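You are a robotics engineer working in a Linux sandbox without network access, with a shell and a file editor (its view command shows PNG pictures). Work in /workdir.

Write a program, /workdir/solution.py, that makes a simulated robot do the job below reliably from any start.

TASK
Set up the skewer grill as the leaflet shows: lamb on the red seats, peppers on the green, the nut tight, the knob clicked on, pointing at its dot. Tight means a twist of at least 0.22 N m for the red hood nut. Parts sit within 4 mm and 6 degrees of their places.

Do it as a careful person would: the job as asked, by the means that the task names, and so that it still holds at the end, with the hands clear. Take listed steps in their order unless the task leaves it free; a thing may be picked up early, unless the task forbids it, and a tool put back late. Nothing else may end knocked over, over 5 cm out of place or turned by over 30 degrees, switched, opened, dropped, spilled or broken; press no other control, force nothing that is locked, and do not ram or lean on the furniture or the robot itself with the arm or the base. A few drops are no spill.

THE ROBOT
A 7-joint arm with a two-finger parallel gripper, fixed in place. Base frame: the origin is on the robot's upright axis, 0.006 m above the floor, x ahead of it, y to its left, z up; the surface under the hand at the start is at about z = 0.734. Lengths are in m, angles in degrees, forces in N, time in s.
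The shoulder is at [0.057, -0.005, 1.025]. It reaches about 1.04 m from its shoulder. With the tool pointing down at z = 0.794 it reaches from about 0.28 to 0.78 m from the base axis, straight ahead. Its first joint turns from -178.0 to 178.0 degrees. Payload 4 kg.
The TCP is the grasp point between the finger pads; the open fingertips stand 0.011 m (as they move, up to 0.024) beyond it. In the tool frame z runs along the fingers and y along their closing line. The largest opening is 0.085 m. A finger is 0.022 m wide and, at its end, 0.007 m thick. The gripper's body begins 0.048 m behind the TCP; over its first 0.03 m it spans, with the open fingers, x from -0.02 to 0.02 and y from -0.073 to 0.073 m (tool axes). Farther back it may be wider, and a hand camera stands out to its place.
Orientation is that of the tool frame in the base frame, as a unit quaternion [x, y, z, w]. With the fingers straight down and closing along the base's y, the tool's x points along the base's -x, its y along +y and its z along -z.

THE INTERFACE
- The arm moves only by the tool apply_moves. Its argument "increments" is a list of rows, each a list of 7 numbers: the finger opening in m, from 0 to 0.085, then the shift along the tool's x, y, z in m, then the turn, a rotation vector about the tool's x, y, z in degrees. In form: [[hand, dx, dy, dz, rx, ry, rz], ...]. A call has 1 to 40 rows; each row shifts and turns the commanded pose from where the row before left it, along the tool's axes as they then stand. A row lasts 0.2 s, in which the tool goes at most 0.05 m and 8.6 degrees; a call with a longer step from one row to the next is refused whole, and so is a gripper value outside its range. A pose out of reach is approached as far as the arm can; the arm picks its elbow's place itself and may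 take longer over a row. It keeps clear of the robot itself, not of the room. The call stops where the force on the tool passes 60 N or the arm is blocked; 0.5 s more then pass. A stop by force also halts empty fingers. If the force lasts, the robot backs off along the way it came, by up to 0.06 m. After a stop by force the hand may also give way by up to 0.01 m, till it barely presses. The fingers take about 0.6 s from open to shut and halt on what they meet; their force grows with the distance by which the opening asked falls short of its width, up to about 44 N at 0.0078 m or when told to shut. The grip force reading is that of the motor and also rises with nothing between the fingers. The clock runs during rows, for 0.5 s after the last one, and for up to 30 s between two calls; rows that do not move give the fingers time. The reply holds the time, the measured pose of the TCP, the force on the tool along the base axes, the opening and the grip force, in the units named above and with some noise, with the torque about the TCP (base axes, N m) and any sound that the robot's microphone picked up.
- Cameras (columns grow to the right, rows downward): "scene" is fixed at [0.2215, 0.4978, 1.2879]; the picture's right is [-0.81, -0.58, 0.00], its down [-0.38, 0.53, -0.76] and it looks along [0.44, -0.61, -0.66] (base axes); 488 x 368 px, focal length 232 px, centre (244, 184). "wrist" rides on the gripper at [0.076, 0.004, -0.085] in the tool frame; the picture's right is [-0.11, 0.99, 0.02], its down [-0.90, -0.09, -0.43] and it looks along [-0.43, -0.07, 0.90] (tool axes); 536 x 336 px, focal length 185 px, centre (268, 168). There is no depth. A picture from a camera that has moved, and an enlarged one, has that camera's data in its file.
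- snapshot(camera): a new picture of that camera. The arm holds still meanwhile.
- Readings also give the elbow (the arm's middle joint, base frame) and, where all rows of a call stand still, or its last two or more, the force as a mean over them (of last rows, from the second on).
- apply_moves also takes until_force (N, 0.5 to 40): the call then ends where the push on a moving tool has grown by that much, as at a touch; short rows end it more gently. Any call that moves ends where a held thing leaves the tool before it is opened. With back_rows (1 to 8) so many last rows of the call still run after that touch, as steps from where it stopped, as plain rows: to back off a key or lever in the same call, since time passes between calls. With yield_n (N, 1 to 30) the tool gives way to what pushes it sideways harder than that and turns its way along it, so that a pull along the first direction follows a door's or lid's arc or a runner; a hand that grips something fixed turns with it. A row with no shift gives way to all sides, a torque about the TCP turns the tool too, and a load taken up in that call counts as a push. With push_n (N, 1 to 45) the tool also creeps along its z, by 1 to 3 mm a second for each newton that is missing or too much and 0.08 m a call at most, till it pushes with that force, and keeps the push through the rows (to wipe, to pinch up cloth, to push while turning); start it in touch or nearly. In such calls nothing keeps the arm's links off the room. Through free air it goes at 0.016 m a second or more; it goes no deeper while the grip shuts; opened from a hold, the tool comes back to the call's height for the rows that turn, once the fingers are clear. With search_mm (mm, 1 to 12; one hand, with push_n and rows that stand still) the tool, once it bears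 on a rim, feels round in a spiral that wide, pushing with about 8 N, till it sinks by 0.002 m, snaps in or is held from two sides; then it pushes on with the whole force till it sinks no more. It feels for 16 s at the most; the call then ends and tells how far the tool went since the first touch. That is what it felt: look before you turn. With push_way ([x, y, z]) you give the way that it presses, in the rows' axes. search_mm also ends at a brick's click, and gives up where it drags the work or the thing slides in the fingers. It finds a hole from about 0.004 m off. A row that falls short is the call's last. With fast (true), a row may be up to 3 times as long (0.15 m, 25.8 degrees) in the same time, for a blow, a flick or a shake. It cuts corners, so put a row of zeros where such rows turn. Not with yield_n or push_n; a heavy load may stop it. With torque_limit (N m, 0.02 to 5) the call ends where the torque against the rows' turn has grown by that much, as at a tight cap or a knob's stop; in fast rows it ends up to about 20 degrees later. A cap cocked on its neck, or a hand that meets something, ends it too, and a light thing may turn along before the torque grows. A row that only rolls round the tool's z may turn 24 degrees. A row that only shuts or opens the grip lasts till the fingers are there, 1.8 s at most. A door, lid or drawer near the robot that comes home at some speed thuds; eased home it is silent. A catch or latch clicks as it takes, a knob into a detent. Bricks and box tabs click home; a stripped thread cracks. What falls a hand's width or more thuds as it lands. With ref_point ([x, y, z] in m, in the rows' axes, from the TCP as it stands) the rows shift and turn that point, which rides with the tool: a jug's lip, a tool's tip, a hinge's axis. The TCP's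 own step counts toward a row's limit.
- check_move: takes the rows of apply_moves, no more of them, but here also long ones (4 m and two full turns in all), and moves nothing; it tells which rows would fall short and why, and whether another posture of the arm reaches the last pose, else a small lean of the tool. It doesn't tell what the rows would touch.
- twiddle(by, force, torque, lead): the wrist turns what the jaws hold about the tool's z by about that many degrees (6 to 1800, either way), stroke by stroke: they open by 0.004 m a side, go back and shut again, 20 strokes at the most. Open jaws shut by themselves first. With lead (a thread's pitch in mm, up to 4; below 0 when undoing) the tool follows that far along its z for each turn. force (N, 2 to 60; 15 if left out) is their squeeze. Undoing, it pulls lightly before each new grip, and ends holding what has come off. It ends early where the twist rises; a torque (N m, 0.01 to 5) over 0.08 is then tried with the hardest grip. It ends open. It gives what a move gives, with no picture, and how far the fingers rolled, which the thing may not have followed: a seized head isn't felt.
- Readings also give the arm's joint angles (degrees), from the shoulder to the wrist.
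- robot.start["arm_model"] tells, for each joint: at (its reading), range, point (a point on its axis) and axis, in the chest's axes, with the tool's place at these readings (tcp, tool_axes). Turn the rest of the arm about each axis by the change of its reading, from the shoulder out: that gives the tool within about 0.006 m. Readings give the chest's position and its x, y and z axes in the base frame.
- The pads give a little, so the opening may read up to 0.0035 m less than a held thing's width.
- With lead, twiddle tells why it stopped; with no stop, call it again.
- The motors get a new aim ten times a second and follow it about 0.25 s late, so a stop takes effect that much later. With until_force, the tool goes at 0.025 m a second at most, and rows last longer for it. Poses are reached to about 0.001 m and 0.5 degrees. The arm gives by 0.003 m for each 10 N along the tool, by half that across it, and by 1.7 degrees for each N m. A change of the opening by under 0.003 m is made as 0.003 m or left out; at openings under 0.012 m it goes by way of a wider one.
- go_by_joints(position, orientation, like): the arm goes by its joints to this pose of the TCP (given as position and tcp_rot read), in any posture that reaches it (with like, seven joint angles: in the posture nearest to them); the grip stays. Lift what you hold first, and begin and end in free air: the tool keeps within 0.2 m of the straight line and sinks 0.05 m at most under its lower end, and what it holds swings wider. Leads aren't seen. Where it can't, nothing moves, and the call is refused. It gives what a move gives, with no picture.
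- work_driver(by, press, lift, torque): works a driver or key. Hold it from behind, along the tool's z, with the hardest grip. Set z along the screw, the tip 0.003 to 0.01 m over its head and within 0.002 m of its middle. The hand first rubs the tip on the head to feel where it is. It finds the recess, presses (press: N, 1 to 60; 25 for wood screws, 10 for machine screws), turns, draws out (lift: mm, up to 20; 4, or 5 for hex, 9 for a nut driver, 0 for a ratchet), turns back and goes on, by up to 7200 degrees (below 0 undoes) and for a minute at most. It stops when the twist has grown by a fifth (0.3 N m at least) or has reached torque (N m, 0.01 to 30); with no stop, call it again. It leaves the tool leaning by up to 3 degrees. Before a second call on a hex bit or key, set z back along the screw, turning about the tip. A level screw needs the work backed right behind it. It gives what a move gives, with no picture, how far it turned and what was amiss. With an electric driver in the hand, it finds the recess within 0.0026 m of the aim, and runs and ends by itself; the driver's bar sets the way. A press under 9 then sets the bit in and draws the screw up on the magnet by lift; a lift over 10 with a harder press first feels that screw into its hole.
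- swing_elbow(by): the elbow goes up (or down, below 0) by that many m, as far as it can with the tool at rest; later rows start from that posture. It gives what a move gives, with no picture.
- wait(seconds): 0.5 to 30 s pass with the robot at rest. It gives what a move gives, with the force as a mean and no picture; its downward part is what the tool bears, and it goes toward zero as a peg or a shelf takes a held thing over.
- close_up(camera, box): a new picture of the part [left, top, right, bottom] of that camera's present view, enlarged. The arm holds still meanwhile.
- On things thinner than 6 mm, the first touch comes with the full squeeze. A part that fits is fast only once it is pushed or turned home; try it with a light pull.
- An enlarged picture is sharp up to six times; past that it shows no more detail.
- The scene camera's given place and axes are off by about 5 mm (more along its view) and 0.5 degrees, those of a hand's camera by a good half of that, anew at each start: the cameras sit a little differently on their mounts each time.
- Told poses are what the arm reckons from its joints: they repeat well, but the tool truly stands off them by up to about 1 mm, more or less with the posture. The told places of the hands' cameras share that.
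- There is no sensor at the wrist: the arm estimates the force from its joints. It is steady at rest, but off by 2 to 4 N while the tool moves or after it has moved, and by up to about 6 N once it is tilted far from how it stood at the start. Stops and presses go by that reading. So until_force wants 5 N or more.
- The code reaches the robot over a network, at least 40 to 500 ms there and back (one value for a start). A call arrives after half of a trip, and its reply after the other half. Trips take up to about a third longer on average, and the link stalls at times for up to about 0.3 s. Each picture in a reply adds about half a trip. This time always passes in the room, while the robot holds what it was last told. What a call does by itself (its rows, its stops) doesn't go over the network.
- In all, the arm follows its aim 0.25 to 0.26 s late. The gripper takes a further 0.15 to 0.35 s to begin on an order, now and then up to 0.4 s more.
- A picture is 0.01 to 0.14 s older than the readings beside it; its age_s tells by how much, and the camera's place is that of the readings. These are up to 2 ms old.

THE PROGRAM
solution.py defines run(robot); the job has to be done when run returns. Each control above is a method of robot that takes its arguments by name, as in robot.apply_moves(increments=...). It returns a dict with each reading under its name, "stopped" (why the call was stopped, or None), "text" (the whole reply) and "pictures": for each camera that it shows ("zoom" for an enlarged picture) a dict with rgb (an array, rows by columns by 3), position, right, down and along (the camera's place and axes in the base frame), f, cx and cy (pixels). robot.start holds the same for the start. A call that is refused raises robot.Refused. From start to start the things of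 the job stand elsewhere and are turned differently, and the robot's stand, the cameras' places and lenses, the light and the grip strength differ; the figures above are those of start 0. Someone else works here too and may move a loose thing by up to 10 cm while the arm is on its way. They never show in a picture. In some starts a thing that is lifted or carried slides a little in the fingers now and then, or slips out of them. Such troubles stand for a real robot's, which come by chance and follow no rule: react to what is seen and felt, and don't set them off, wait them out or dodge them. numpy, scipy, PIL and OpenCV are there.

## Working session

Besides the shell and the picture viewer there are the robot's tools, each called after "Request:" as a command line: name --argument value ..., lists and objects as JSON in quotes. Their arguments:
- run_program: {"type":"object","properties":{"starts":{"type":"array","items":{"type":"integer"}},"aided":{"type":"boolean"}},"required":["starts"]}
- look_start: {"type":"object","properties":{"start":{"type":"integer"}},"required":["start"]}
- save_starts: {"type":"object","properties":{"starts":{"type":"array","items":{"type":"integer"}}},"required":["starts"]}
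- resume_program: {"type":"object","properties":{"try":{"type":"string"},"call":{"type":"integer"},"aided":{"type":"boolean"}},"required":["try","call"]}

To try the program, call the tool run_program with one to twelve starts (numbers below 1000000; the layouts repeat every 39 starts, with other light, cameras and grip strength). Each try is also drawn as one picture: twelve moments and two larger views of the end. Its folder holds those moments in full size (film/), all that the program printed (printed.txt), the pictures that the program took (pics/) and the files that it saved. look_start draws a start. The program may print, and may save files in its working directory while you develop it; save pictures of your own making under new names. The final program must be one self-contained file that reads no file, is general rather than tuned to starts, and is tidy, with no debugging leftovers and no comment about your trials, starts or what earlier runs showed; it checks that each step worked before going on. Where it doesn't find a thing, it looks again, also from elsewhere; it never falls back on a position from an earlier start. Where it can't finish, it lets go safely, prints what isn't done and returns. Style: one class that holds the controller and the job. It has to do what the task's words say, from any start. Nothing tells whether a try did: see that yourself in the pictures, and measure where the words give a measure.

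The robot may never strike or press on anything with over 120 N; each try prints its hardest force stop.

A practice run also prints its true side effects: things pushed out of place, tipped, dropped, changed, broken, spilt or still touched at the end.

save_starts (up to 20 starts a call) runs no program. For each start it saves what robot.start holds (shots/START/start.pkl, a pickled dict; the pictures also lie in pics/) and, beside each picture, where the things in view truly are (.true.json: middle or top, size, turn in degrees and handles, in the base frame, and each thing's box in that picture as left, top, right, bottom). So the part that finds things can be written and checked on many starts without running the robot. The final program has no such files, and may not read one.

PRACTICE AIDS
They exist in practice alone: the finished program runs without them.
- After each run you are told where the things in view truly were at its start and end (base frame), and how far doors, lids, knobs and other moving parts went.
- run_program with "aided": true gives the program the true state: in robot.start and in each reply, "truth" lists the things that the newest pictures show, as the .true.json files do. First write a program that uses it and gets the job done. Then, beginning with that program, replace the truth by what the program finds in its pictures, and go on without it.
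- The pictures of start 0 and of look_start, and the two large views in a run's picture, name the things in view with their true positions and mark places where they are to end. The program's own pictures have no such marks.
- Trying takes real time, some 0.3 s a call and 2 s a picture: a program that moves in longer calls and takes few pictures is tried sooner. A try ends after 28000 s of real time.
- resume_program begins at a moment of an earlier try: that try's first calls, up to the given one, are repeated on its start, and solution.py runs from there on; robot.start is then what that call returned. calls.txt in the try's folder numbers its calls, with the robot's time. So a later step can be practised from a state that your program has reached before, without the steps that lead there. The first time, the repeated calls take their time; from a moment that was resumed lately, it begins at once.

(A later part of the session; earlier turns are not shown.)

```bash
cd /workdir; cat src/00_head.py src/10_geometry.py src/20_pictures.py
```

```text
"""Sets up the skewer grill: cups, guard, skewers, hood, then nut and knob.

Every part is found by fitting a model of its shape to several pictures of the
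hand camera, which is first calibrated on the grill. Grips and ways are planned
against a model of the hand and of all that was seen. Each step is checked by
sight or touch, and done again if it failed. Lengths are in metres and angles in
degrees; shapes are given at nominal size and scaled by the measured grill.
"""
import functools
import itertools
from types import SimpleNamespace as Record

import cv2
import numpy as np
from scipy import ndimage
from scipy.spatial.transform import Rotation

MM = 0.001
X, Y, Z = np.eye(3)
OPEN = 0.085
GREEN, RED, RED_OR_GREEN, YELLOW, VIVID, WARM, WOOD, PALE, DARK = range(9)
SQUARE = 20
TOUCH = 6
FINGER_ROOM = 0.006
REGRIP = 12
THREAD_LEAD = 1.25
TABLE_HEIGHT = 0.74
NO_PLAN = Record(cost=np.inf)
LEVERS = np.array([3, 3, 2, 2, 1, 1, 0.5])


# ---------------------------------------------------------------- geometry

def changed(record, **fields):
    return Record(**{**vars(record), **fields})


def norm(v):
    return np.sqrt(np.sum(np.square(v), axis=-1))


def unit(v):
    return v / np.maximum(norm(v), 1e-12)[..., None]


def dot(a, b):
    return np.sum(a * b, axis=-1)


def apply(matrix, v):
    return np.einsum('...ij,...j->...i', matrix, v)


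def transposed(matrix):
    return np.swapaxes(matrix, -1, -2)


def wrap(angle):
    return (angle + 180) % 360 - 180


def rotation(vector):
    """Matrices of rotation vectors."""
    vector = np.asarray(vector, float)
    matrices = Rotation.from_rotvec(vector.reshape(-1, 3), degrees=True).as_matrix()
    return matrices.reshape(vector.shape + (3,))


def about(axis, angle):
    return rotation(axis * np.asarray(angle, float)[..., None])


def rotation_vector(matrix):
    return Rotation.from_matrix(matrix).as_rotvec(degrees=True)


def angle_between(a, b):
    return np.degrees(np.arccos(np.clip(dot(unit(a), unit(b)), -1, 1)))


def swing(a, b):
    """The shortest rotation that takes direction a to direction b."""
    return about(unit(np.cross(a, b)), angle_between(a, b))


def direction(azimuth, lean=90):
    """Unit vectors that lean from the upright towards an azimuth."""
    azimuth, lean = np.broadcast_arrays(np.radians(azimuth), np.radians(lean))
    return np.stack([np.sin(lean) * np.cos(azimuth), np.sin(lean) * np.sin(azimuth), np.cos(lean)], -1)


def azimuth_of(v):
    return np.degrees(np.arctan2(v[..., 1], v[..., 0]))


def frame(z, towards=(0.8, 0.59, 0.11)):
    """Axes with the given z, and with x as near as can be to 'towards'."""
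    z, towards = np.broadcast_arrays(unit(z), towards)
    y = unit(np.cross(z, towards))
    return np.stack([np.cross(y, z), y, z], -1)


def grid(*values):
    """All combinations of the values, one flat array for each."""
    return [g.ravel() for g in np.meshgrid(*values, indexing='ij')]


def box(centre, axes, half):
    return Record(centre=centre, axes=axes, half=np.array(half), round=False)


def cylinder(origin, axis, radius, low, high):
    return Record(centre=origin + axis * (low + high) / 2, axes=frame(axis),
                  half=np.array([radius, (high - low) / 2]), round=True)


def distance_to(solid, points):
    """Signed distance from points to a box or cylinder."""
    local = np.abs((points - solid.centre) @ solid.axes)
    if solid.round:
        local = np.stack([np.hypot(local[..., 0], local[..., 1]), local[..., 2]], -1)
    beyond = local - solid.half
    return norm(np.maximum(beyond, 0)) + np.minimum(beyond.max(-1), 0)


def clearance(balls, positions, axes, solids, enough=0.03):
    """For each pose, the gap between the solids and balls (x, y, z, radius) that ride on the pose."""
    gaps = np.full(len(positions), enough)
    cells = np.unique(np.floor(balls[:, :3] / 0.07 + 0.5), axis=0, return_inverse=True)[1].ravel()
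    for cell in range(cells.max() + 1):
        group = balls[cells == cell]
        middle = group[:, :3].mean(0)
        reach = np.max(norm(group[:, :3] - middle) + group[:, 3])
        middles = positions + axes @ middle
        for solid in solids:
            near = np.flatnonzero(distance_to(solid, middles) - reach < gaps)
            if len(near):
                points = positions[near, None] + group[:, :3] @ transposed(axes[near])
                gaps[near] = np.minimum(gaps[near], (distance_to(solid, points) - group[:, 3]).min(1))
    return gaps


def ball_row(start, end, radius):
    count = int(norm(np.subtract(end, start)) / max(radius, 0.005)) + 2
    return np.column_stack([np.linspace(start, end, count), np.full(count, radius)])


def fingertip(gap):
    """How far the fingertips stand beyond the TCP at an opening."""
    return np.sqrt(0.0572 ** 2 - (gap / 2 - 0.005) ** 2) - 0.0329


def finger_balls(gap):
    """The fingers and their links as balls in the tool frame."""
    tip, rows = fingertip(gap), []
    for side in (-1, 1):
        pad, back, joint, knuckle = side * (gap / 2 + np.array([0.0035, 0.010, 0.008, 0.025]))
        for x in (-1, -1 / 3, 1 / 3, 1):
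            rows.append(ball_row((x * 0.0078, pad, tip - 0.003), (x * 0.0078, pad, tip - 0.036), 0.0036))
        for x in (-1, 0, 1):
            rows += [ball_row((x * 0.004, back, tip - 0.011), (x * 0.004, back, tip - 0.04), 0.004),
                     ball_row((x * 0.013, joint, tip - 0.044), (x * 0.013, side * 0.013, -0.078), 0.007),
                     ball_row((x * 0.008, joint, tip - 0.044), (x * 0.008, knuckle, tip - 0.051), 0.007),
                     ball_row((x * 0.008, knuckle, tip - 0.051), (x * 0.008, side * 0.067, tip - 0.108), 0.007)]
    return np.vstack(rows)


def body_balls(camera_housing):
    """The palm, the wrist and what is mounted on them as balls in the tool frame."""
    rows = [ball_row((0, -0.015, -0.068), (0, 0.015, -0.068), 0.019),
            ball_row((0, -0.05, -0.095), (0, 0.05, -0.095), 0.02),
            ball_row((0, 0, -0.138), (0, 0, -0.31), 0.05),
            ball_row((0.04, 0, -0.15), camera_housing, 0.014),
            ball_row(camera_housing - 0.008 * Y, camera_housing + 0.008 * Y, 0.028),
            ball_row((0.072, -0.028, -0.198), (0.072, 0.028, -0.198), 0.033)]
    rows += [ball_row((-0.051, y, -0.112), (-0.051, y, -0.142), 0.017) for y in (-0.008, 0.008)]
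    return np.vstack(rows)


# ---------------------------------------------------------------- the arm

def link_motions(arm, joints):
    """Rotation and shift of each link against the arm's zero posture."""
    turned, shift, motions = np.eye(3), np.zeros(3), []
    for axis, point, angle in zip(arm.axis, arm.point, np.moveaxis(joints, -1, 0)):
        step = about(axis, angle)
        shift = shift + apply(turned, point - step @ point)
        turned = turned @ step
        motions.append((turned, shift))
    return motions


def upright_arm(model, chest):
    """The told arm model, brought to the zero posture and into the base frame."""
    arm = Record(axis=unit(np.array(model['axis'])), point=np.array(model['point']) + chest)
    axis, point = joint_lines(arm, -np.array(model['at']))
    turned, shift = link_motions(arm, -np.array(model['at']))[-1]
    limits = np.array(model['range'], float)
    limits[0], limits[1, 0] = (-95, 88), -6  # beyond these the arm comes near its stand's pole
    return Record(axis=axis, point=point, tcp=turned @ (np.array(model['tcp']) + chest) + shift,
                  tool=turned @ np.array(model['tool_axes']).T, limits=limits)


def forward(arm, joints):
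    """TCP, tool axes, elbow and wrist at joint angles."""
    motions = link_motions(arm, joints)
    elbow, wrist = (motions[j][0] @ arm.point[j] + motions[j][1] for j in (3, 5))
    turned, shift = motions[-1]
    return turned @ arm.tcp + shift, turned @ arm.tool, elbow, wrist


def joint_lines(arm, joints):
    """Direction of each joint's axis, and a point on it."""
    motions = link_motions(arm, joints)
    return (np.array([turned @ axis for (turned, _), axis in zip(motions, arm.axis)]),
            np.array([turned @ point + shift for (turned, shift), point in zip(motions, arm.point)]))


def arm_error(lines, zero_errors):
    """The rotation and shift by which the hand stands off its told pose, given the joints' zero errors."""
    turns = lines[0] * zero_errors[:, None]
    return rotation(turns.sum(0)), -np.radians(np.cross(turns, lines[1]).sum(0))


def inverse(arm, positions, axes, swivel):
    """Joint angles for tool poses with the third joint at 'swivel'; NaN where out of reach."""
    def wrist_at(angles):
        turned, shift = link_motions(arm, angles)[3]
        return turned @ arm.point[5] + shift

    wrist = positions + axes @ (arm.tool.T @ (arm.point[5] - arm.tcp))
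    upper, lower = arm.point[[3, 5], 2] - arm.point[[1, 3], 2]
    span = wrist - np.append(arm.point[0, :2], arm.point[1, 2])
    shoulder = wrist - span
    joints = np.zeros((len(wrist), 4))
    joints[:, 2] = swivel
    length = norm(span)
    for _ in range(6):
        cosine = (length ** 2 - upper ** 2 - lower ** 2) / (2 * upper * lower)
        joints[:, 3] = np.degrees(np.arccos(np.clip(cosine, -1, 1)))
        reached = wrist_at(joints) - shoulder
        ahead, aside = reached[:, 0], reached[:, 1]
        wanted = np.sqrt(np.maximum(norm(span[:, :2]) ** 2 - aside ** 2, 0))
        joints[:, 1] += np.degrees(np.arctan2(wanted, span[:, 2]) - np.arctan2(ahead, reached[:, 2]))
        length = length + norm(span) - norm(reached)
    joints[:, 0] = wrap(azimuth_of(span) - azimuth_of(wrist_at(joints) - shoulder))
    rest = transposed(link_motions(arm, joints)[3][0]) @ axes @ arm.tool.T
    hand = np.degrees([-np.arctan2(rest[:, 1, 2], rest[:, 0, 2]), np.arccos(np.clip(rest[:, 2, 2], -1, 1)),
                       -np.arctan2(rest[:, 2, 1], -rest[:, 2, 0])]).T
    missed = norm(wrist_at(joints) - wrist) > 0.002
    return np.where(missed[:, None], np.nan, np.hstack([joints, hand]))


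def nudged(arm, joints, position, axes):
    """The posture close to a given one, and of the same swivel, that comes nearest to a tool pose."""
    for _ in range(6):
        (tcp, tool, _, _), (axis, point) = forward(arm, joints), joint_lines(arm, joints)
        slopes = np.hstack([np.cross(axis, tcp - point), 0.1 * axis]) * (np.arange(7) != 2)[:, None]
        miss = np.append(position - tcp, 0.1 * np.radians(rotation_vector(axes @ tool.T)))
        joints = joints + np.degrees(slopes @ np.linalg.solve(slopes.T @ slopes + 0.004 * np.eye(6), miss))
        joints = np.clip(joints, arm.limits[:, 0] + [5, 5, 5, 22, 5, 5, 5], arm.limits[:, 1] - 5)
    return joints


def postures(arm, positions, axes):
    """Joint angles (postures x poses x 7) for several elbow places and both ways of the wrist."""
    joints = np.array([inverse(arm, positions, axes, swivel) for swivel in (0, -30, 30, -60, 60)])
    flipped = joints * [1, 1, 1, 1, 1, -1, 1] + [0, 0, 0, 0, 180, 0, 180]
    return np.concatenate([joints, wrap(flipped)])


def strain(arm, joints):
    """How awkward postures are; infinite at the joints' ends."""
    room = np.minimum(joints - arm.limits[:, 0], arm.limits[:, 1] - joints)
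    room[..., 3] = np.minimum(room[..., 3], (joints[..., 3] - 12) / 2)
    cost = (np.sum(np.maximum(1 - room / 22, 0) ** 2, -1) * 3 + np.abs(joints[..., 2]) / 100
            + (joints[..., 4] / 85) ** 4 + np.maximum(1 - np.abs(joints[..., 5]) / 25, 0) * 3)
    return np.where(np.all(room > 5, -1), cost, np.inf)


# ---------------------------------------------------------------- pictures

def project(view, points):
    """Pixel (column, row) and depth of points."""
    local = (points - view.eye) @ view.axes
    depth = np.maximum(local[..., 2], 0.005)
    return view.middle + view.f * local[..., :2] / depth[..., None], depth


def corrected(view, errors):
    """A view whose camera is set right for the errors: its own shift (mm) and turn, and the joints' zeros."""
    turned, shift = arm_error(view.lines, errors[6:])
    return changed(view, eye=turned @ (view.told_eye + view.told_axes @ errors[:3] * MM) + shift,
                   axes=turned @ view.told_axes @ rotation(errors[3:6]))


def view_of(picture, lines):
    return Record(rgb=picture['rgb'], f=picture['f'], lines=lines,
                  middle=np.array([picture['cx'], picture['cy']]) - 0.5, told_eye=np.array(picture['position']),
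                  told_axes=np.array([picture[key] for key in ('right', 'down', 'along')]).T)


def cropped(view, points):
    """The part of a view that holds the points."""
    pixels, size = project(view, points)[0].astype(int), np.array(view.free.shape[::-1])
    low, high = np.clip(pixels.min(0), 0, size - 16), np.clip(pixels.max(0), 16, size)
    return changed(view, middle=view.middle - low, fields={}, **{
        name: getattr(view, name)[low[1]:high[1], low[0]:high[0]].copy() for name in ('rgb', 'edges', 'colours', 'free')})


def outside_balls(view, centres, radii):
    """Mask of the pixels that no ball covers."""
    mask = np.pad(np.ones(np.subtract(view.rgb.shape[:2], 2), np.float32), 1)
    ways = centres - view.eye
    rims = centres[:, None] + (direction(np.arange(0, 360, 30)) @ transposed(frame(ways))) * radii[:, None, None]
    pixels, depth = project(view, rims)
    for polygon in pixels[depth.min(1) > 0.01]:
        cv2.fillConvexPoly(mask, np.round(polygon).astype(np.int32), 0)
    return mask


def joined(tiles, axis):
    """Tiles put side by side, their exposures matched at the seams."""
    gains = [1.0]
    for a, b in itertools.pairwise(tiles):
        gains.append(gains[-1] * np.median((np.take(a, [-2, -1], axis).mean((axis, 2)) + 1)
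                                           / (np.take(b, [0, 1], axis).mean((axis, 2)) + 1)))
    return np.concatenate([tile * np.float32(gain / max(gains)) for tile, gain in zip(tiles, gains)], axis)


def sample(image, pixels):
    """Values of an image between its pixels; zero outside."""
    flat = pixels.reshape(-1, 2).astype(np.float32)
    padded = np.pad(flat, ((0, 256 - len(flat) % 256), (0, 0))).reshape(-1, 256, 2)
    values = cv2.remap(image, padded, None, cv2.INTER_LINEAR).reshape((-1,) + image.shape[2:])
    return values[:len(flat)].reshape(pixels.shape[:-1] + image.shape[2:])


def edge_field(rgb, blur):
    """Edges as vectors: twice their normal's angle, and their squared slope against the noise."""
    smooth = cv2.GaussianBlur(np.sqrt(np.float32(rgb) / 255 + np.float32(0.03)), (0, 0), blur)
    dx, dy = (cv2.Scharr(smooth, cv2.CV_32F, *order, scale=1 / 32) for order in ((1, 0), (0, 1)))
    field = np.dstack([np.sum(dx * dx - dy * dy, -1), np.sum(2 * dx * dy, -1)])
    return field / np.float32(9 * np.percentile(norm(field[::4, ::4]), 35) + (0.004 / blur) ** 2)


def soft_edges(view, blur, pixels):
    """Edge directions at pixels, blurred by so many of them; of about unit length wherever an edge is distinct."""
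    level = max(round(2 * np.log2(blur)), 0)
    blur, step = 2 ** (level / 2), 2 ** (max(level - 1, 0) // 2)
    if level not in view.fields:
        field = view.edges if blur < 2 else edge_field(view.rgb, blur / 2)[::step, ::step]
        power = norm(field)
        field = field / (power + 1 + 0.3 * cv2.blur(power, (int(5 * blur / step) | 1,) * 2))[..., None]
        view.fields[level] = cv2.GaussianBlur(field, (0, 0), 0.6 * blur / step) * view.free[::step, ::step, None]
    return sample(view.fields[level], pixels / step)


def ramp(value, zero, one):
    return np.clip((value - zero) / (one - zero), 0, 1)


def hue_and_chroma(rgb):
    red, green, blue = np.moveaxis(rgb / rgb.sum(-1, keepdims=True), -1, 0)
    a, b = red - (green + blue) / 2, (green - blue) * 0.866
    return np.degrees(np.arctan2(b, a)), np.hypot(a, b)


def palette_of(view, table_points):
    """The colour cast, taken from the grey table, and the colour of the wooden board."""
    pixels = project(view, table_points)[0]
    rgb = sample(cv2.blur(np.float32(view.rgb), (3, 3)), pixels)[sample(view.free, pixels) > 0.9] + 3
    rgb = rgb[rgb.max(1) <= max(250, np.percentile(rgb.max(1), 50))]
    white = np.median(rgb / rgb.mean(1, keepdims=True), 0)
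    hue, chroma = hue_and_chroma(rgb / white)
    wooden = (chroma > 0.1) & (hue > 0) & (hue < 55)
    return Record(white=white, wood_hue=float(np.median(np.append(hue[wooden], 28))),
                  wood_chroma=float(np.median(np.append(chroma[wooden], 0.18))))


def classify(rgb, palette):
    """How well each pixel fits each of the colours GREEN to DARK, from 0 to 255."""
    rgb = (cv2.GaussianBlur(np.float32(rgb), (0, 0), 0.8) + 3) / palette.white
    hue, chroma = hue_and_chroma(rgb)
    light = rgb.mean(-1) / np.percentile(rgb.mean(-1), 70)
    tinted, from_wood = ramp(chroma, 0.05, 0.12), hue - palette.wood_hue
    vivid = ramp(chroma - palette.wood_chroma, 0.03, 0.11) * ramp(np.abs(hue - 15), 55, 45)
    green = tinted * ramp(np.abs(hue - 120), 55, 40)
    red = np.maximum(tinted * ramp(from_wood, -6, -13) * ramp(hue, -55, -40), vivid * ramp(hue, 32, 24))
    fits = [green, red, np.maximum(green, red), vivid * ramp(hue, 25, 33), vivid,
            ramp(chroma, 0.08, 0.22) * ramp(np.abs(hue - 20), 45, 30),
            tinted * (1 - vivid) * ramp(np.abs(from_wood), 13, 7),
            ramp(chroma, 0.2, 0.06) * ramp(light, 0.2, 0.4), ramp(light, 0.8, 0.3)]
    return np.dstack([cv2.GaussianBlur(np.uint8(255 * fit), (0, 0), 0.8) for fit in fits])
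```

```bash
cd /workdir; cat src/30_shapes.py src/35_parts.py src/40_fit.py
```

```text
# ---------------------------------------------------------------- shapes and their outlines

def turned(profile, at=(0, 0, 0), drawn='creases'):
    """A piece turned about z. Its profile (radius, height; mm) runs with the material to its left.

    'drawn' tells which edges pictures show: all 'creases', the 'contour' alone, or None.
    """
    profile = np.array(profile) * MM
    along = unit(np.diff(profile, axis=0))
    radius, low, high = profile[:, 0].max(), profile[:, 1].min(), profile[:, 1].max()
    return Record(profile=profile, normals=along[:, ::-1] * [1, -1], at=np.array(at) * MM, drawn=drawn,
                  bounds=np.array([(-radius, -radius, low), (radius, radius, high)]))


def block(low, high, drawn='creases'):
    """A box-shaped piece between two corners (mm)."""
    half = np.subtract(high, low) * MM / 2
    return Record(profile=None, at=np.add(high, low) * MM / 2, drawn=drawn, bounds=np.array([-half, half]))


def stroke(start, end, outward, spacing):
    count = max(int(norm(end - start) / spacing + 0.5), 0)
    points = start + np.outer((np.arange(count) + 0.5) / max(count, 1), end - start)
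    return np.hstack([points, np.tile(np.append(unit(end - start), outward), (count, 1))])


def piece_edges(piece, eye, spacing):
    """Rows of point, tangent and outward normal along a piece's creases and silhouette."""
    rows = [np.zeros((0, 9))]
    if piece.profile is None:
        for i, (a, b) in itertools.product(range(3), itertools.product((-1, 1), repeat=2)):
            corner, along = np.roll([0, a, b], i), np.roll([1, 0, 0], i)
            rows.append(stroke(*np.array([corner - along, corner + along]) * piece.bounds[1], corner, spacing))
        return np.vstack(rows)
    for start, end, normal in zip(piece.profile, piece.profile[1:], piece.normals):
        across = normal[0] * norm(eye[:2])
        offset = normal @ start - normal[1] * eye[2]
        if abs(offset) < across:
            for side in (-1, 1):
                plane = np.array([direction(azimuth_of(eye) + side * np.degrees(np.arccos(offset / across))), Z])
                rows.append(stroke(start @ plane, end @ plane, normal @ plane, spacing))
    for (radius, height), before, after in zip(piece.profile[1:], piece.normals, piece.normals[1:]):
        if before @ after < 0.9:
            out = direction(np.linspace(0, 360, max(int(6.3 * radius / spacing), 6), endpoint=False))
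            lean = unit(before + after)
            rows.append(np.hstack([radius * out + height * Z, np.cross(Z, out), lean[0] * out + lean[1] * Z]))
    return np.vstack(rows)


def hidden_by(piece, points, eye, behind=0.0):
    """Whether a piece stands between the eye and points, or at most 'behind' them."""
    start, way = points - piece.at, unit(eye - points)
    steps = (piece.bounds[:, None] - start) / (way + 1e-12)
    enters, leaves = steps.min(0).max(1), steps.max(0).min(1)
    hidden = (enters < leaves) & (leaves > -behind)
    if piece.profile is None or not hidden.any():
        return hidden
    start, way = start[hidden], way[hidden]
    first, span = piece.profile[:-1, None], np.diff(piece.profile, axis=0)[:, None]
    radial, axial = piece.normals.T[..., None]
    offset = dot(piece.normals[:, None], first) - axial * start[:, 2]
    a = radial ** 2 * dot(way[:, :2], way[:, :2]) - (axial * way[:, 2]) ** 2
    b = radial ** 2 * dot(way[:, :2], start[:, :2]) + offset * axial * way[:, 2]
    c = radial ** 2 * dot(start[:, :2], start[:, :2]) - offset ** 2
    root = np.sqrt(np.maximum(b * b - a * c, 0))
    steps = np.array([-b - root, -b + root]) / (a + 1e-15)
    hits = start + steps[..., None] * way
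    hits = np.stack([norm(hits[..., :2]), hits[..., 2]], -1) - first
    miss = norm(hits - span * np.clip(dot(hits, span) / dot(span, span), 0, 1)[..., None])
    hidden[hidden] = np.any((miss < 1e-6) & (steps > -behind), (0, 1))
    return hidden


def outline(shape, eye, spacing):
    """Points and tangents of a shape's edges that are seen from an eye in its own frame."""
    def lifted(edges):
        return edges[:, :3] + 0.2 * MM * edges[:, 6:]

    rows = []
    for piece in shape:
        if piece.drawn:
            edges = piece_edges(piece, eye - piece.at, spacing) + np.append(piece.at, np.zeros(6))
            rows.append(edges[~hidden_by(piece, lifted(edges), eye, 1.0)] if piece.drawn == 'contour' else edges)
    rows = np.vstack(rows)
    for piece in shape:
        rows = rows[~hidden_by(piece, lifted(rows), eye)]
    return rows[:, :3], rows[:, 3:6]


# ---------------------------------------------------------------- the things of the job

def band(colour, radius, heights, count=6, lean=90, at=(0, 0, 0)):
    """Spots of a colour round the z axis, as rows of point, normal and colour."""
    azimuth, height = grid(turns(count), heights)
    azimuth = azimuth + 37 * height
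    points = (radius * direction(azimuth) + np.outer(height, Z) + at) * MM
    return np.column_stack([points, direction(azimuth, lean), np.full(len(points), colour)])


def patch(colour, xs, ys, height):
    """Spots of a colour on a level face."""
    return np.column_stack(grid(np.multiply(xs, MM), np.multiply(ys, MM), height * MM, 0, 0, 1, colour))


def turns(count):
    return np.arange(count) * 360 / count


def rod(radius, low, high, **options):
    return turned([(0, low), (radius, low), (radius, high), (0, high)], **options)


def tube(inner, outer, low, high):
    return turned([(outer - 1, low), (outer, low), (outer, high), (inner, high), (inner, low), (outer - 1, low)])


def kind_of(name, **traits):
    """A kind of thing: its shape and coloured spots for the eye, its hull (mm) for the planner."""
    defaults = dict(paint=np.zeros((0, 7)), hull=[], blocks=[], round=True, freedom=np.ones(6), count=1, rests=[],
                    squeeze=OPEN)
    return Record(name=name, **{**defaults, **traits})


def grip(width, height, pitch, depth, cost=0.0, spin=0, final=True, slack=6):
    """A grip across a part's axis at a height, the fingertips 'depth' beyond that point (mm).

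    A positive pitch swings the part's foot towards the camera. A grip that is not 'final'
    serves only to lay the part down where it can be gripped better. The part may be
    narrower there than 'width' by up to 'slack'.
    """
    return Record(width=width * MM, height=height * MM, depth=depth * MM, cost=cost, final=final, slack=slack * MM,
                  tool=about(Z, spin) @ about(Y, 180 - pitch))


def low_grip(width, height, pitch, lowest, **options):
    """A grip whose fingertips reach down to the height 'lowest'."""
    depth = (height - lowest - 11 * abs(np.sin(np.radians(pitch)))) / np.cos(np.radians(pitch))
    return grip(width, height, pitch, depth, **options)


def handle_grip(pitch, beyond):
    """A grip on a skewer's handle whose fingertips reach 'beyond' its axis."""
    sine, cosine = np.abs(np.sin(np.radians(pitch))), np.cos(np.radians(pitch))
    final = 35 <= pitch <= 60
    return grip(12.6, 134 - 9 * cosine, pitch, (beyond - 11 * abs(cosine)) / sine, final=final,
                cost=(12 - beyond) / 4 + (abs(pitch - 48) / 15 if final else 1))


def skewer(name, seat_colour, food, handle_colour):
    return kind_of(
        name=name, colours=[seat_colour, VIVID], seat_colour=seat_colour, count=3, size=0.05, spacing=1.2 * MM, middle=70 * MM * Z,
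        shape=[turned([(0, 0), (0.5, 0), (2.5, 6), (2.5, 119)], drawn='contour'),
               turned([(0, 31), (15, 31), (18, 50), (18, 100), (16, 110), (0, 110)], drawn=None),
               turned([(0, 118), (4.6, 118), (6, 120), (6, 147), (4.6, 150), (0, 150)], drawn='contour')],
        paint=np.vstack(food + [band(handle_colour, 5, [121, 126, 131, 137, 143, 148]),
                                band(handle_colour, 3, [149], 3, 0)]),
        hull=[(3, 0, 31), (17, 31, 110), (6, 110, 150)], entry=27, squeeze=3.5 * MM, rests=[(90, 15, [], [])],
        grips=[handle_grip(pitch, beyond) for pitch in (37, 48, 59) for beyond in (8.5, 12)]
        + [handle_grip(pitch * side, 8) for pitch in (50, 70, 90, 110, 130) for side in (-1, 1) if pitch * side != 50]
        + [grip(12.6, 134, pitch, 12, cost=3, final=False) for pitch in (-25, 0, 25)]
        + [grip(37, height, pitch * side, 8, cost=6, final=False, slack=19)
           for height in (45, 70, 96) for pitch in (62, 90, 118) for side in (-1, 1)])


SIDEWAYS = -135, -90, -45, 45, 90, 135, 180
SEATS = 64 * direction(np.arange(30, 360, 60))
GRILL = kind_of(
    name='grill', size=0.08, round=False, freedom=(1, 1, 1, 0, 0, 1), spacing=3 * MM, middle=45 * MM * Z,
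    shape=[turned([(22, 40), (29, 40), (29, 46.2), (28.2, 47), (23, 47), (20.8, 44.8), (20.8, 40), (22, 40)],
                  seat, 'contour') for seat in SEATS]
    + [turned([(0, 41), (22, 41), (22, 50), (14, 50), (14, 199), (3.9, 199), (3.9, 226), (0, 226)], drawn=None)],
    paint=np.vstack([band(RED_OR_GREEN, 25, [46], 8, 0, seat) for seat in SEATS]
                    + [band(PALE, 8, [42], 3, 0, seat) for seat in SEATS]
                    + [patch(DARK, [110, 128, 144], [-38, -12, 12, 38], 30)]),
    hull=[(98, 0, 40), (93, 40, 47), (14, 47, 199), (4, 199, 228)], blocks=[((88, -44, 0), (150, 44, 30))])
GRILL_DETAILS = [rod(4, 199.5, 227, drawn='contour'), rod(97.5, 0, 39.5, drawn=None),
                 block((90, -44, 29.4), (150, 44, 29.5), 'contour'), rod(3, 30, 42, at=(127, 0, 0), drawn='contour'),
                 rod(3, 30, 30.1, at=(102.5, 0, 0), drawn='contour')]
BOARD = kind_of(
    name='board', size=0.15, round=False, freedom=(1, 1, 0, 0, 0, 1), spacing=4 * MM, middle=np.array([-127, 0, 10]) * MM,
    shape=[block((-287, -140, 9.9), (33, 140, 10), 'contour'), block((-20, -132, 10.5), (20, 132, 38))]
    + [rod(2.8, 38.3, 38.4, at=(0, y, 0), drawn='contour') for y in np.arange(-112.5, 113, 45)],
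    paint=patch(WOOD, [-280, -265, -200, -130, -60, 0, 27], [-134, -120, -45, 45, 120, 134], 10),
    blocks=[((-287, -140, 0), (33, 140, 10)), ((-20, -132, 0), (20, 132, 38))])
TABLE = kind_of(
    name='table', size=0.5, round=False, freedom=(1, 1, 0, 0, 0, 1), spacing=20 * MM, middle=np.zeros(3),
    shape=[block((-470, -600, -0.1), (400, 600, 0), 'contour')],
    blocks=[((-470, -1200, -40), (400, 600, 0)), ((-1500, 605, -700), (600, 700, 1500)),
            ((400, -1200, -700), (500, 700, 1500))])
LEAFLET = kind_of(
    name='leaflet', size=0.15, round=False, freedom=(1, 1, 0, 0, 0, 1), spacing=12 * MM, middle=150 * MM * Z, lean=30.8,
    shape=[block((-0.1, y, 7), (0, y + 0.1, 272), 'contour') for y in np.arange(-205, 206, 102.5)]
    + [block((-0.1, -205, z), (0, 205, z + 0.1), 'contour') for z in (7, 139.5, 272)]
    + [block((1, -214, 0), (1.1, 214, 303.5), 'contour')],
    blocks=[((0, -215, 0), (20, 215, 305))])
CUP = kind_of(
    name='cup', size=0.018, count=6, spacing=2 * MM, middle=15 * MM * Z,
    shape=[turned([(0, 0), (20, 0), (23, 24), (19.7, 24), (16.9, 3.5), (7.1, 3.5), (7.1, 29), (5.7, 29),
                   (3.2, 20), (3.2, 4), (0, 4)])],
    grips=[low_grip(46, 23, pitch, lowest, cost=abs(pitch) / 30 + (lowest - 9.5) / 3)
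           for pitch in (-30, -18, 0, 18, 30) for lowest in (9.5, 12)]
    + [grip(46, 20, pitch, 8, cost=abs(pitch) / 20, final=False) for pitch in SIDEWAYS],
    entry=8, hull=[(23, 0, 25), (7, 25, 31)], step=3, sure=0.52,
    rests=[(0, 15, [0], [0]), (24, 14, turns(6), [0]), (83, 22, turns(18), [0]), (163, 15, turns(6), [0])])
GUARD = kind_of(
    name='guard', size=0.06, spacing=3 * MM, middle=65 * MM * Z, shape=[tube(23, 26, 0, 130)],
    grips=[grip(52, 104, pitch * side, 11, cost=abs(pitch - 50) / 30) for pitch in (40, 52, 65, 80) for side in (-1, 1)]
    + [grip(52, 65, pitch, 11, cost=2, final=False) for pitch in (-90, 90)],
    entry=188, hull=[(26, 0, 130)], step=5, sure=0.52, rests=[(0, 65, [0], [0]), (90, 26, turns(18) / 2, [0])])
HOOD = kind_of(
    name='hood', size=0.08, spacing=3 * MM, middle=15 * MM * Z,
    shape=[turned([(85, 0), (88, 0), (88, 13), (86, 15), (18, 15), (18, 30), (4.6, 30), (4.6, 11), (85, 11), (85, 0)])],
    grips=[low_grip(36, 26, pitch, 17, cost=abs(pitch) / 8) for pitch in (-24, -12, 0, 12, 24)],
    entry=40, hull=[(88, 0, 15), (18, 15, 30)], step=5, sure=0.48, rests=[(0, 15, [0], [0]), (180, 15, [0], [0])])
LAMB = skewer('lamb skewer', RED, [band(RED, 12, [35, 42, 49, 64, 70, 76, 90, 98, 106]), band(PALE, 13, [56.5, 82.5], 8)], VIVID)
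PEPPER = skewer('pepper skewer', GREEN, [band(GREEN, 13, [35, 40, 65, 71, 97, 105]), band(YELLOW, 13, [55.5, 86.5], 10),
                                         band(PALE, 13, [46, 77.5])], GREEN)
SKEWERS = LAMB, PEPPER
NUT = kind_of(
    name='nut', colours=[RED], size=0.014, spacing=1.5 * MM, middle=11 * MM * Z,
    shape=[turned([(0, 0), (16.3, 0), (16.3, 18), (13, 20.5), (7, 21.7), (0, 22)], drawn='contour')],
    paint=np.vstack([band(RED, 14, [2, 16], 10), band(RED, 8, [20], 5, 0), band(RED, 11, [0], 5, 180)]),
    grips=[low_grip(33, 12, pitch, lowest, cost=lowest / 3 + abs(pitch) / 20)
           for pitch in (-30, -15, 0, 15, 30) for lowest in (3, 11)]
    + [grip(33, 10, pitch, 4, cost=abs(pitch) / 20 + 4, final=False) for pitch in SIDEWAYS],
    entry=0, hull=[(17, 0, 22)], step=1.5, sure=0.66,
    rests=[(0, 11, [0], [0]), (28, 14, turns(6), [0]), (90, 17, turns(16), [0]), (180, 11, [0], [0])])
SCREWING_GRIP = low_grip(33, 12, 0, 4)
KNOB = kind_of(
    name='knob', colours=[VIVID, WOOD], size=0.014, round=False, spacing=1.5 * MM, middle=11 * MM * Z,
    shape=[turned([(0, 0), (16, 0), (16, 11), (14, 13), (0, 13)], drawn='contour'),
           block((-14.5, -5.5, 10), (14.5, 5.5, 26), 'contour'), block((2.2, -1.6, 26.3), (13.2, 1.6, 26.4), 'contour')],
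    paint=np.vstack([band(WARM, 14, [2, 10], 8), patch(WARM, np.arange(-11, -3), 0, 26),
                     patch(PALE, np.arange(4, 12), 0, 26), band(WARM, 11, [0], 5, 180)]),
    grips=[low_grip(11, 22, pitch, 14, cost=abs(pitch) / 20, spin=spin) for pitch in (-20, 0, 20) for spin in (0, 180)]
    + [low_grip(32, 16, pitch, 2, cost=0.5 + pitch / 20, spin=spin * side)
       for pitch in (24, 32, 42) for spin in (45, 60, 72, 84) for side in (-1, 1)]
    + [grip(32, 7, pitch, 4, cost=abs(pitch) / 20, spin=spin, final=False) for pitch in SIDEWAYS for spin in turns(12)],
    entry=12, hull=[(16, 0, 26)], step=1.5, sure=0.6,
    rests=[(0, 11, [0], turns(24)), (28, 14, turns(6), turns(18)), (100, 15, turns(12), turns(12)),
           (180, 15, [0], turns(12) / 2)])
PARTS = LAMB, PEPPER, HOOD, GUARD, NUT, KNOB, CUP


# ---------------------------------------------------------------- fitting shapes to pictures

def thing(kind, origin, axes, scale):
    return Record(kind=kind, origin=origin, axes=axes, scale=scale, score=0.0)


def in_room(part, points):
    return part.origin + part.scale * np.asarray(points) @ part.axes.T


def in_part(part, points):
    return (points - part.origin) @ part.axes / part.scale


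def unhidden(view, points, others):
    """Whether points are behind none of the other things."""
    seen = np.ones(len(points), bool)
    for other in others:
        local, eye = in_part(other, points), in_part(other, view.eye)
        for piece in other.kind.shape:
            seen &= ~hidden_by(piece, local, eye, -2 * MM)
    return seen


def trace(view, part, others=()):
    """A part's outline in a view: its points, their pixels and normals, and which are in sight."""
    points, tangents = outline(part.kind.shape, in_part(part, view.eye), part.kind.spacing)
    pixels, ahead = (project(view, in_room(part, p))[0] for p in (points, points + 1e-5 * tangents))
    seen = (sample(view.free, pixels) > 0.9) & unhidden(view, in_room(part, points), others)
    return points, pixels, unit(ahead - pixels)[:, ::-1] * [1, -1], seen


def doubled(normals):
    return np.stack([normals[..., 0] ** 2 - normals[..., 1] ** 2, 2 * normals[..., 0] * normals[..., 1]], -1)


def pixels_per_metre(view, point):
    return view.f / max(project(view, point)[1], 0.06)


def nearest_edges(view, pixels, normals, reach):
    """Along each normal, the offset (pixels) to the likeliest edge within reach, and its weight."""
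    offsets = np.arange(-np.ceil(reach) - 1, np.ceil(reach) + 1.1, 0.5)
    field = sample(view.edges, pixels[:, None] + offsets[:, None] * normals[:, None])
    slope = np.sqrt(np.maximum(dot(field, doubled(normals)[:, None]) - 0.6 * norm(field), 0) / 0.4)
    left, here, right = slope[:, :-2], slope[:, 1:-1], slope[:, 2:]
    merit = ((here > left) & (here >= right)) * here / (here + 3) * np.exp(-(offsets[1:-1] / reach) ** 2)
    best = np.arange(len(pixels)), merit.argmax(1)
    fine = 0.25 * (right - left)[best] / np.maximum((2 * here - left - right)[best], 1e-6)
    return offsets[1:-1][best[1]] + np.clip(fine, -0.5, 0.5), (merit[best] > 0) * here[best] ** 2 / (here[best] ** 2 + 3)


def edge_targets(views, part, reach, others):
    """For each view: outline points, normals, where along them the edges lie, and the tolerance."""
    targets = []
    for view in views:
        points, pixels, normals, seen = trace(view, part, others)
        points, pixels, normals = points[seen], pixels[seen], normals[seen]
        span = np.clip(reach * pixels_per_metre(view, part.origin), 1.5, 25)
        offsets, weights = nearest_edges(view, pixels, normals, span)
        targets.append(Record(view=view, points=points, normals=normals, weights=weights, span=span,
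                              places=dot(pixels, normals) + offsets))
    return targets


def solve(targets, locate, spread, value):
    """Robust least squares for values, each about 'spread' from zero, that put outlines on edges."""
    def misses(trial):
        return np.concatenate([(dot(locate(trial, t.view, t.points), t.normals) - t.places) * 3 / t.span
                               for t in targets] + [trial / spread])

    trust = np.concatenate([t.weights for t in targets])
    miss = misses(value)
    slopes = np.array([(misses(value + step) - miss) / step.sum() for step in np.diag(spread * 1e-4)]).T
    change = np.zeros(len(value))
    for _ in range(5):
        now = miss + slopes @ change
        weights = np.ones(len(miss))
        weights[:len(trust)] = trust / (1 + (now[:len(trust)] / 1.5) ** 2) ** 2
        weighted = slopes.T * weights
        change -= np.linalg.solve(weighted @ slopes, weighted @ now)
    return value + change


def edge_score(views, part, others=()):
    """The share of a part's outline that lies on edges; much of it out of sight counts against it."""
    total = count = 0
    for view in views:
        _, pixels, normals, seen = trace(view, part, others)
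        span = max(0.7 * MM * pixels_per_metre(view, part.origin), 1.0)
        offsets, weights = nearest_edges(view, pixels[seen], normals[seen], 1.5 * span)
        total += np.sum(weights * np.exp(-0.5 * (offsets / span) ** 2))
        count += seen.sum() + 0.03 * len(seen)
    return total / max(count, 1)
```

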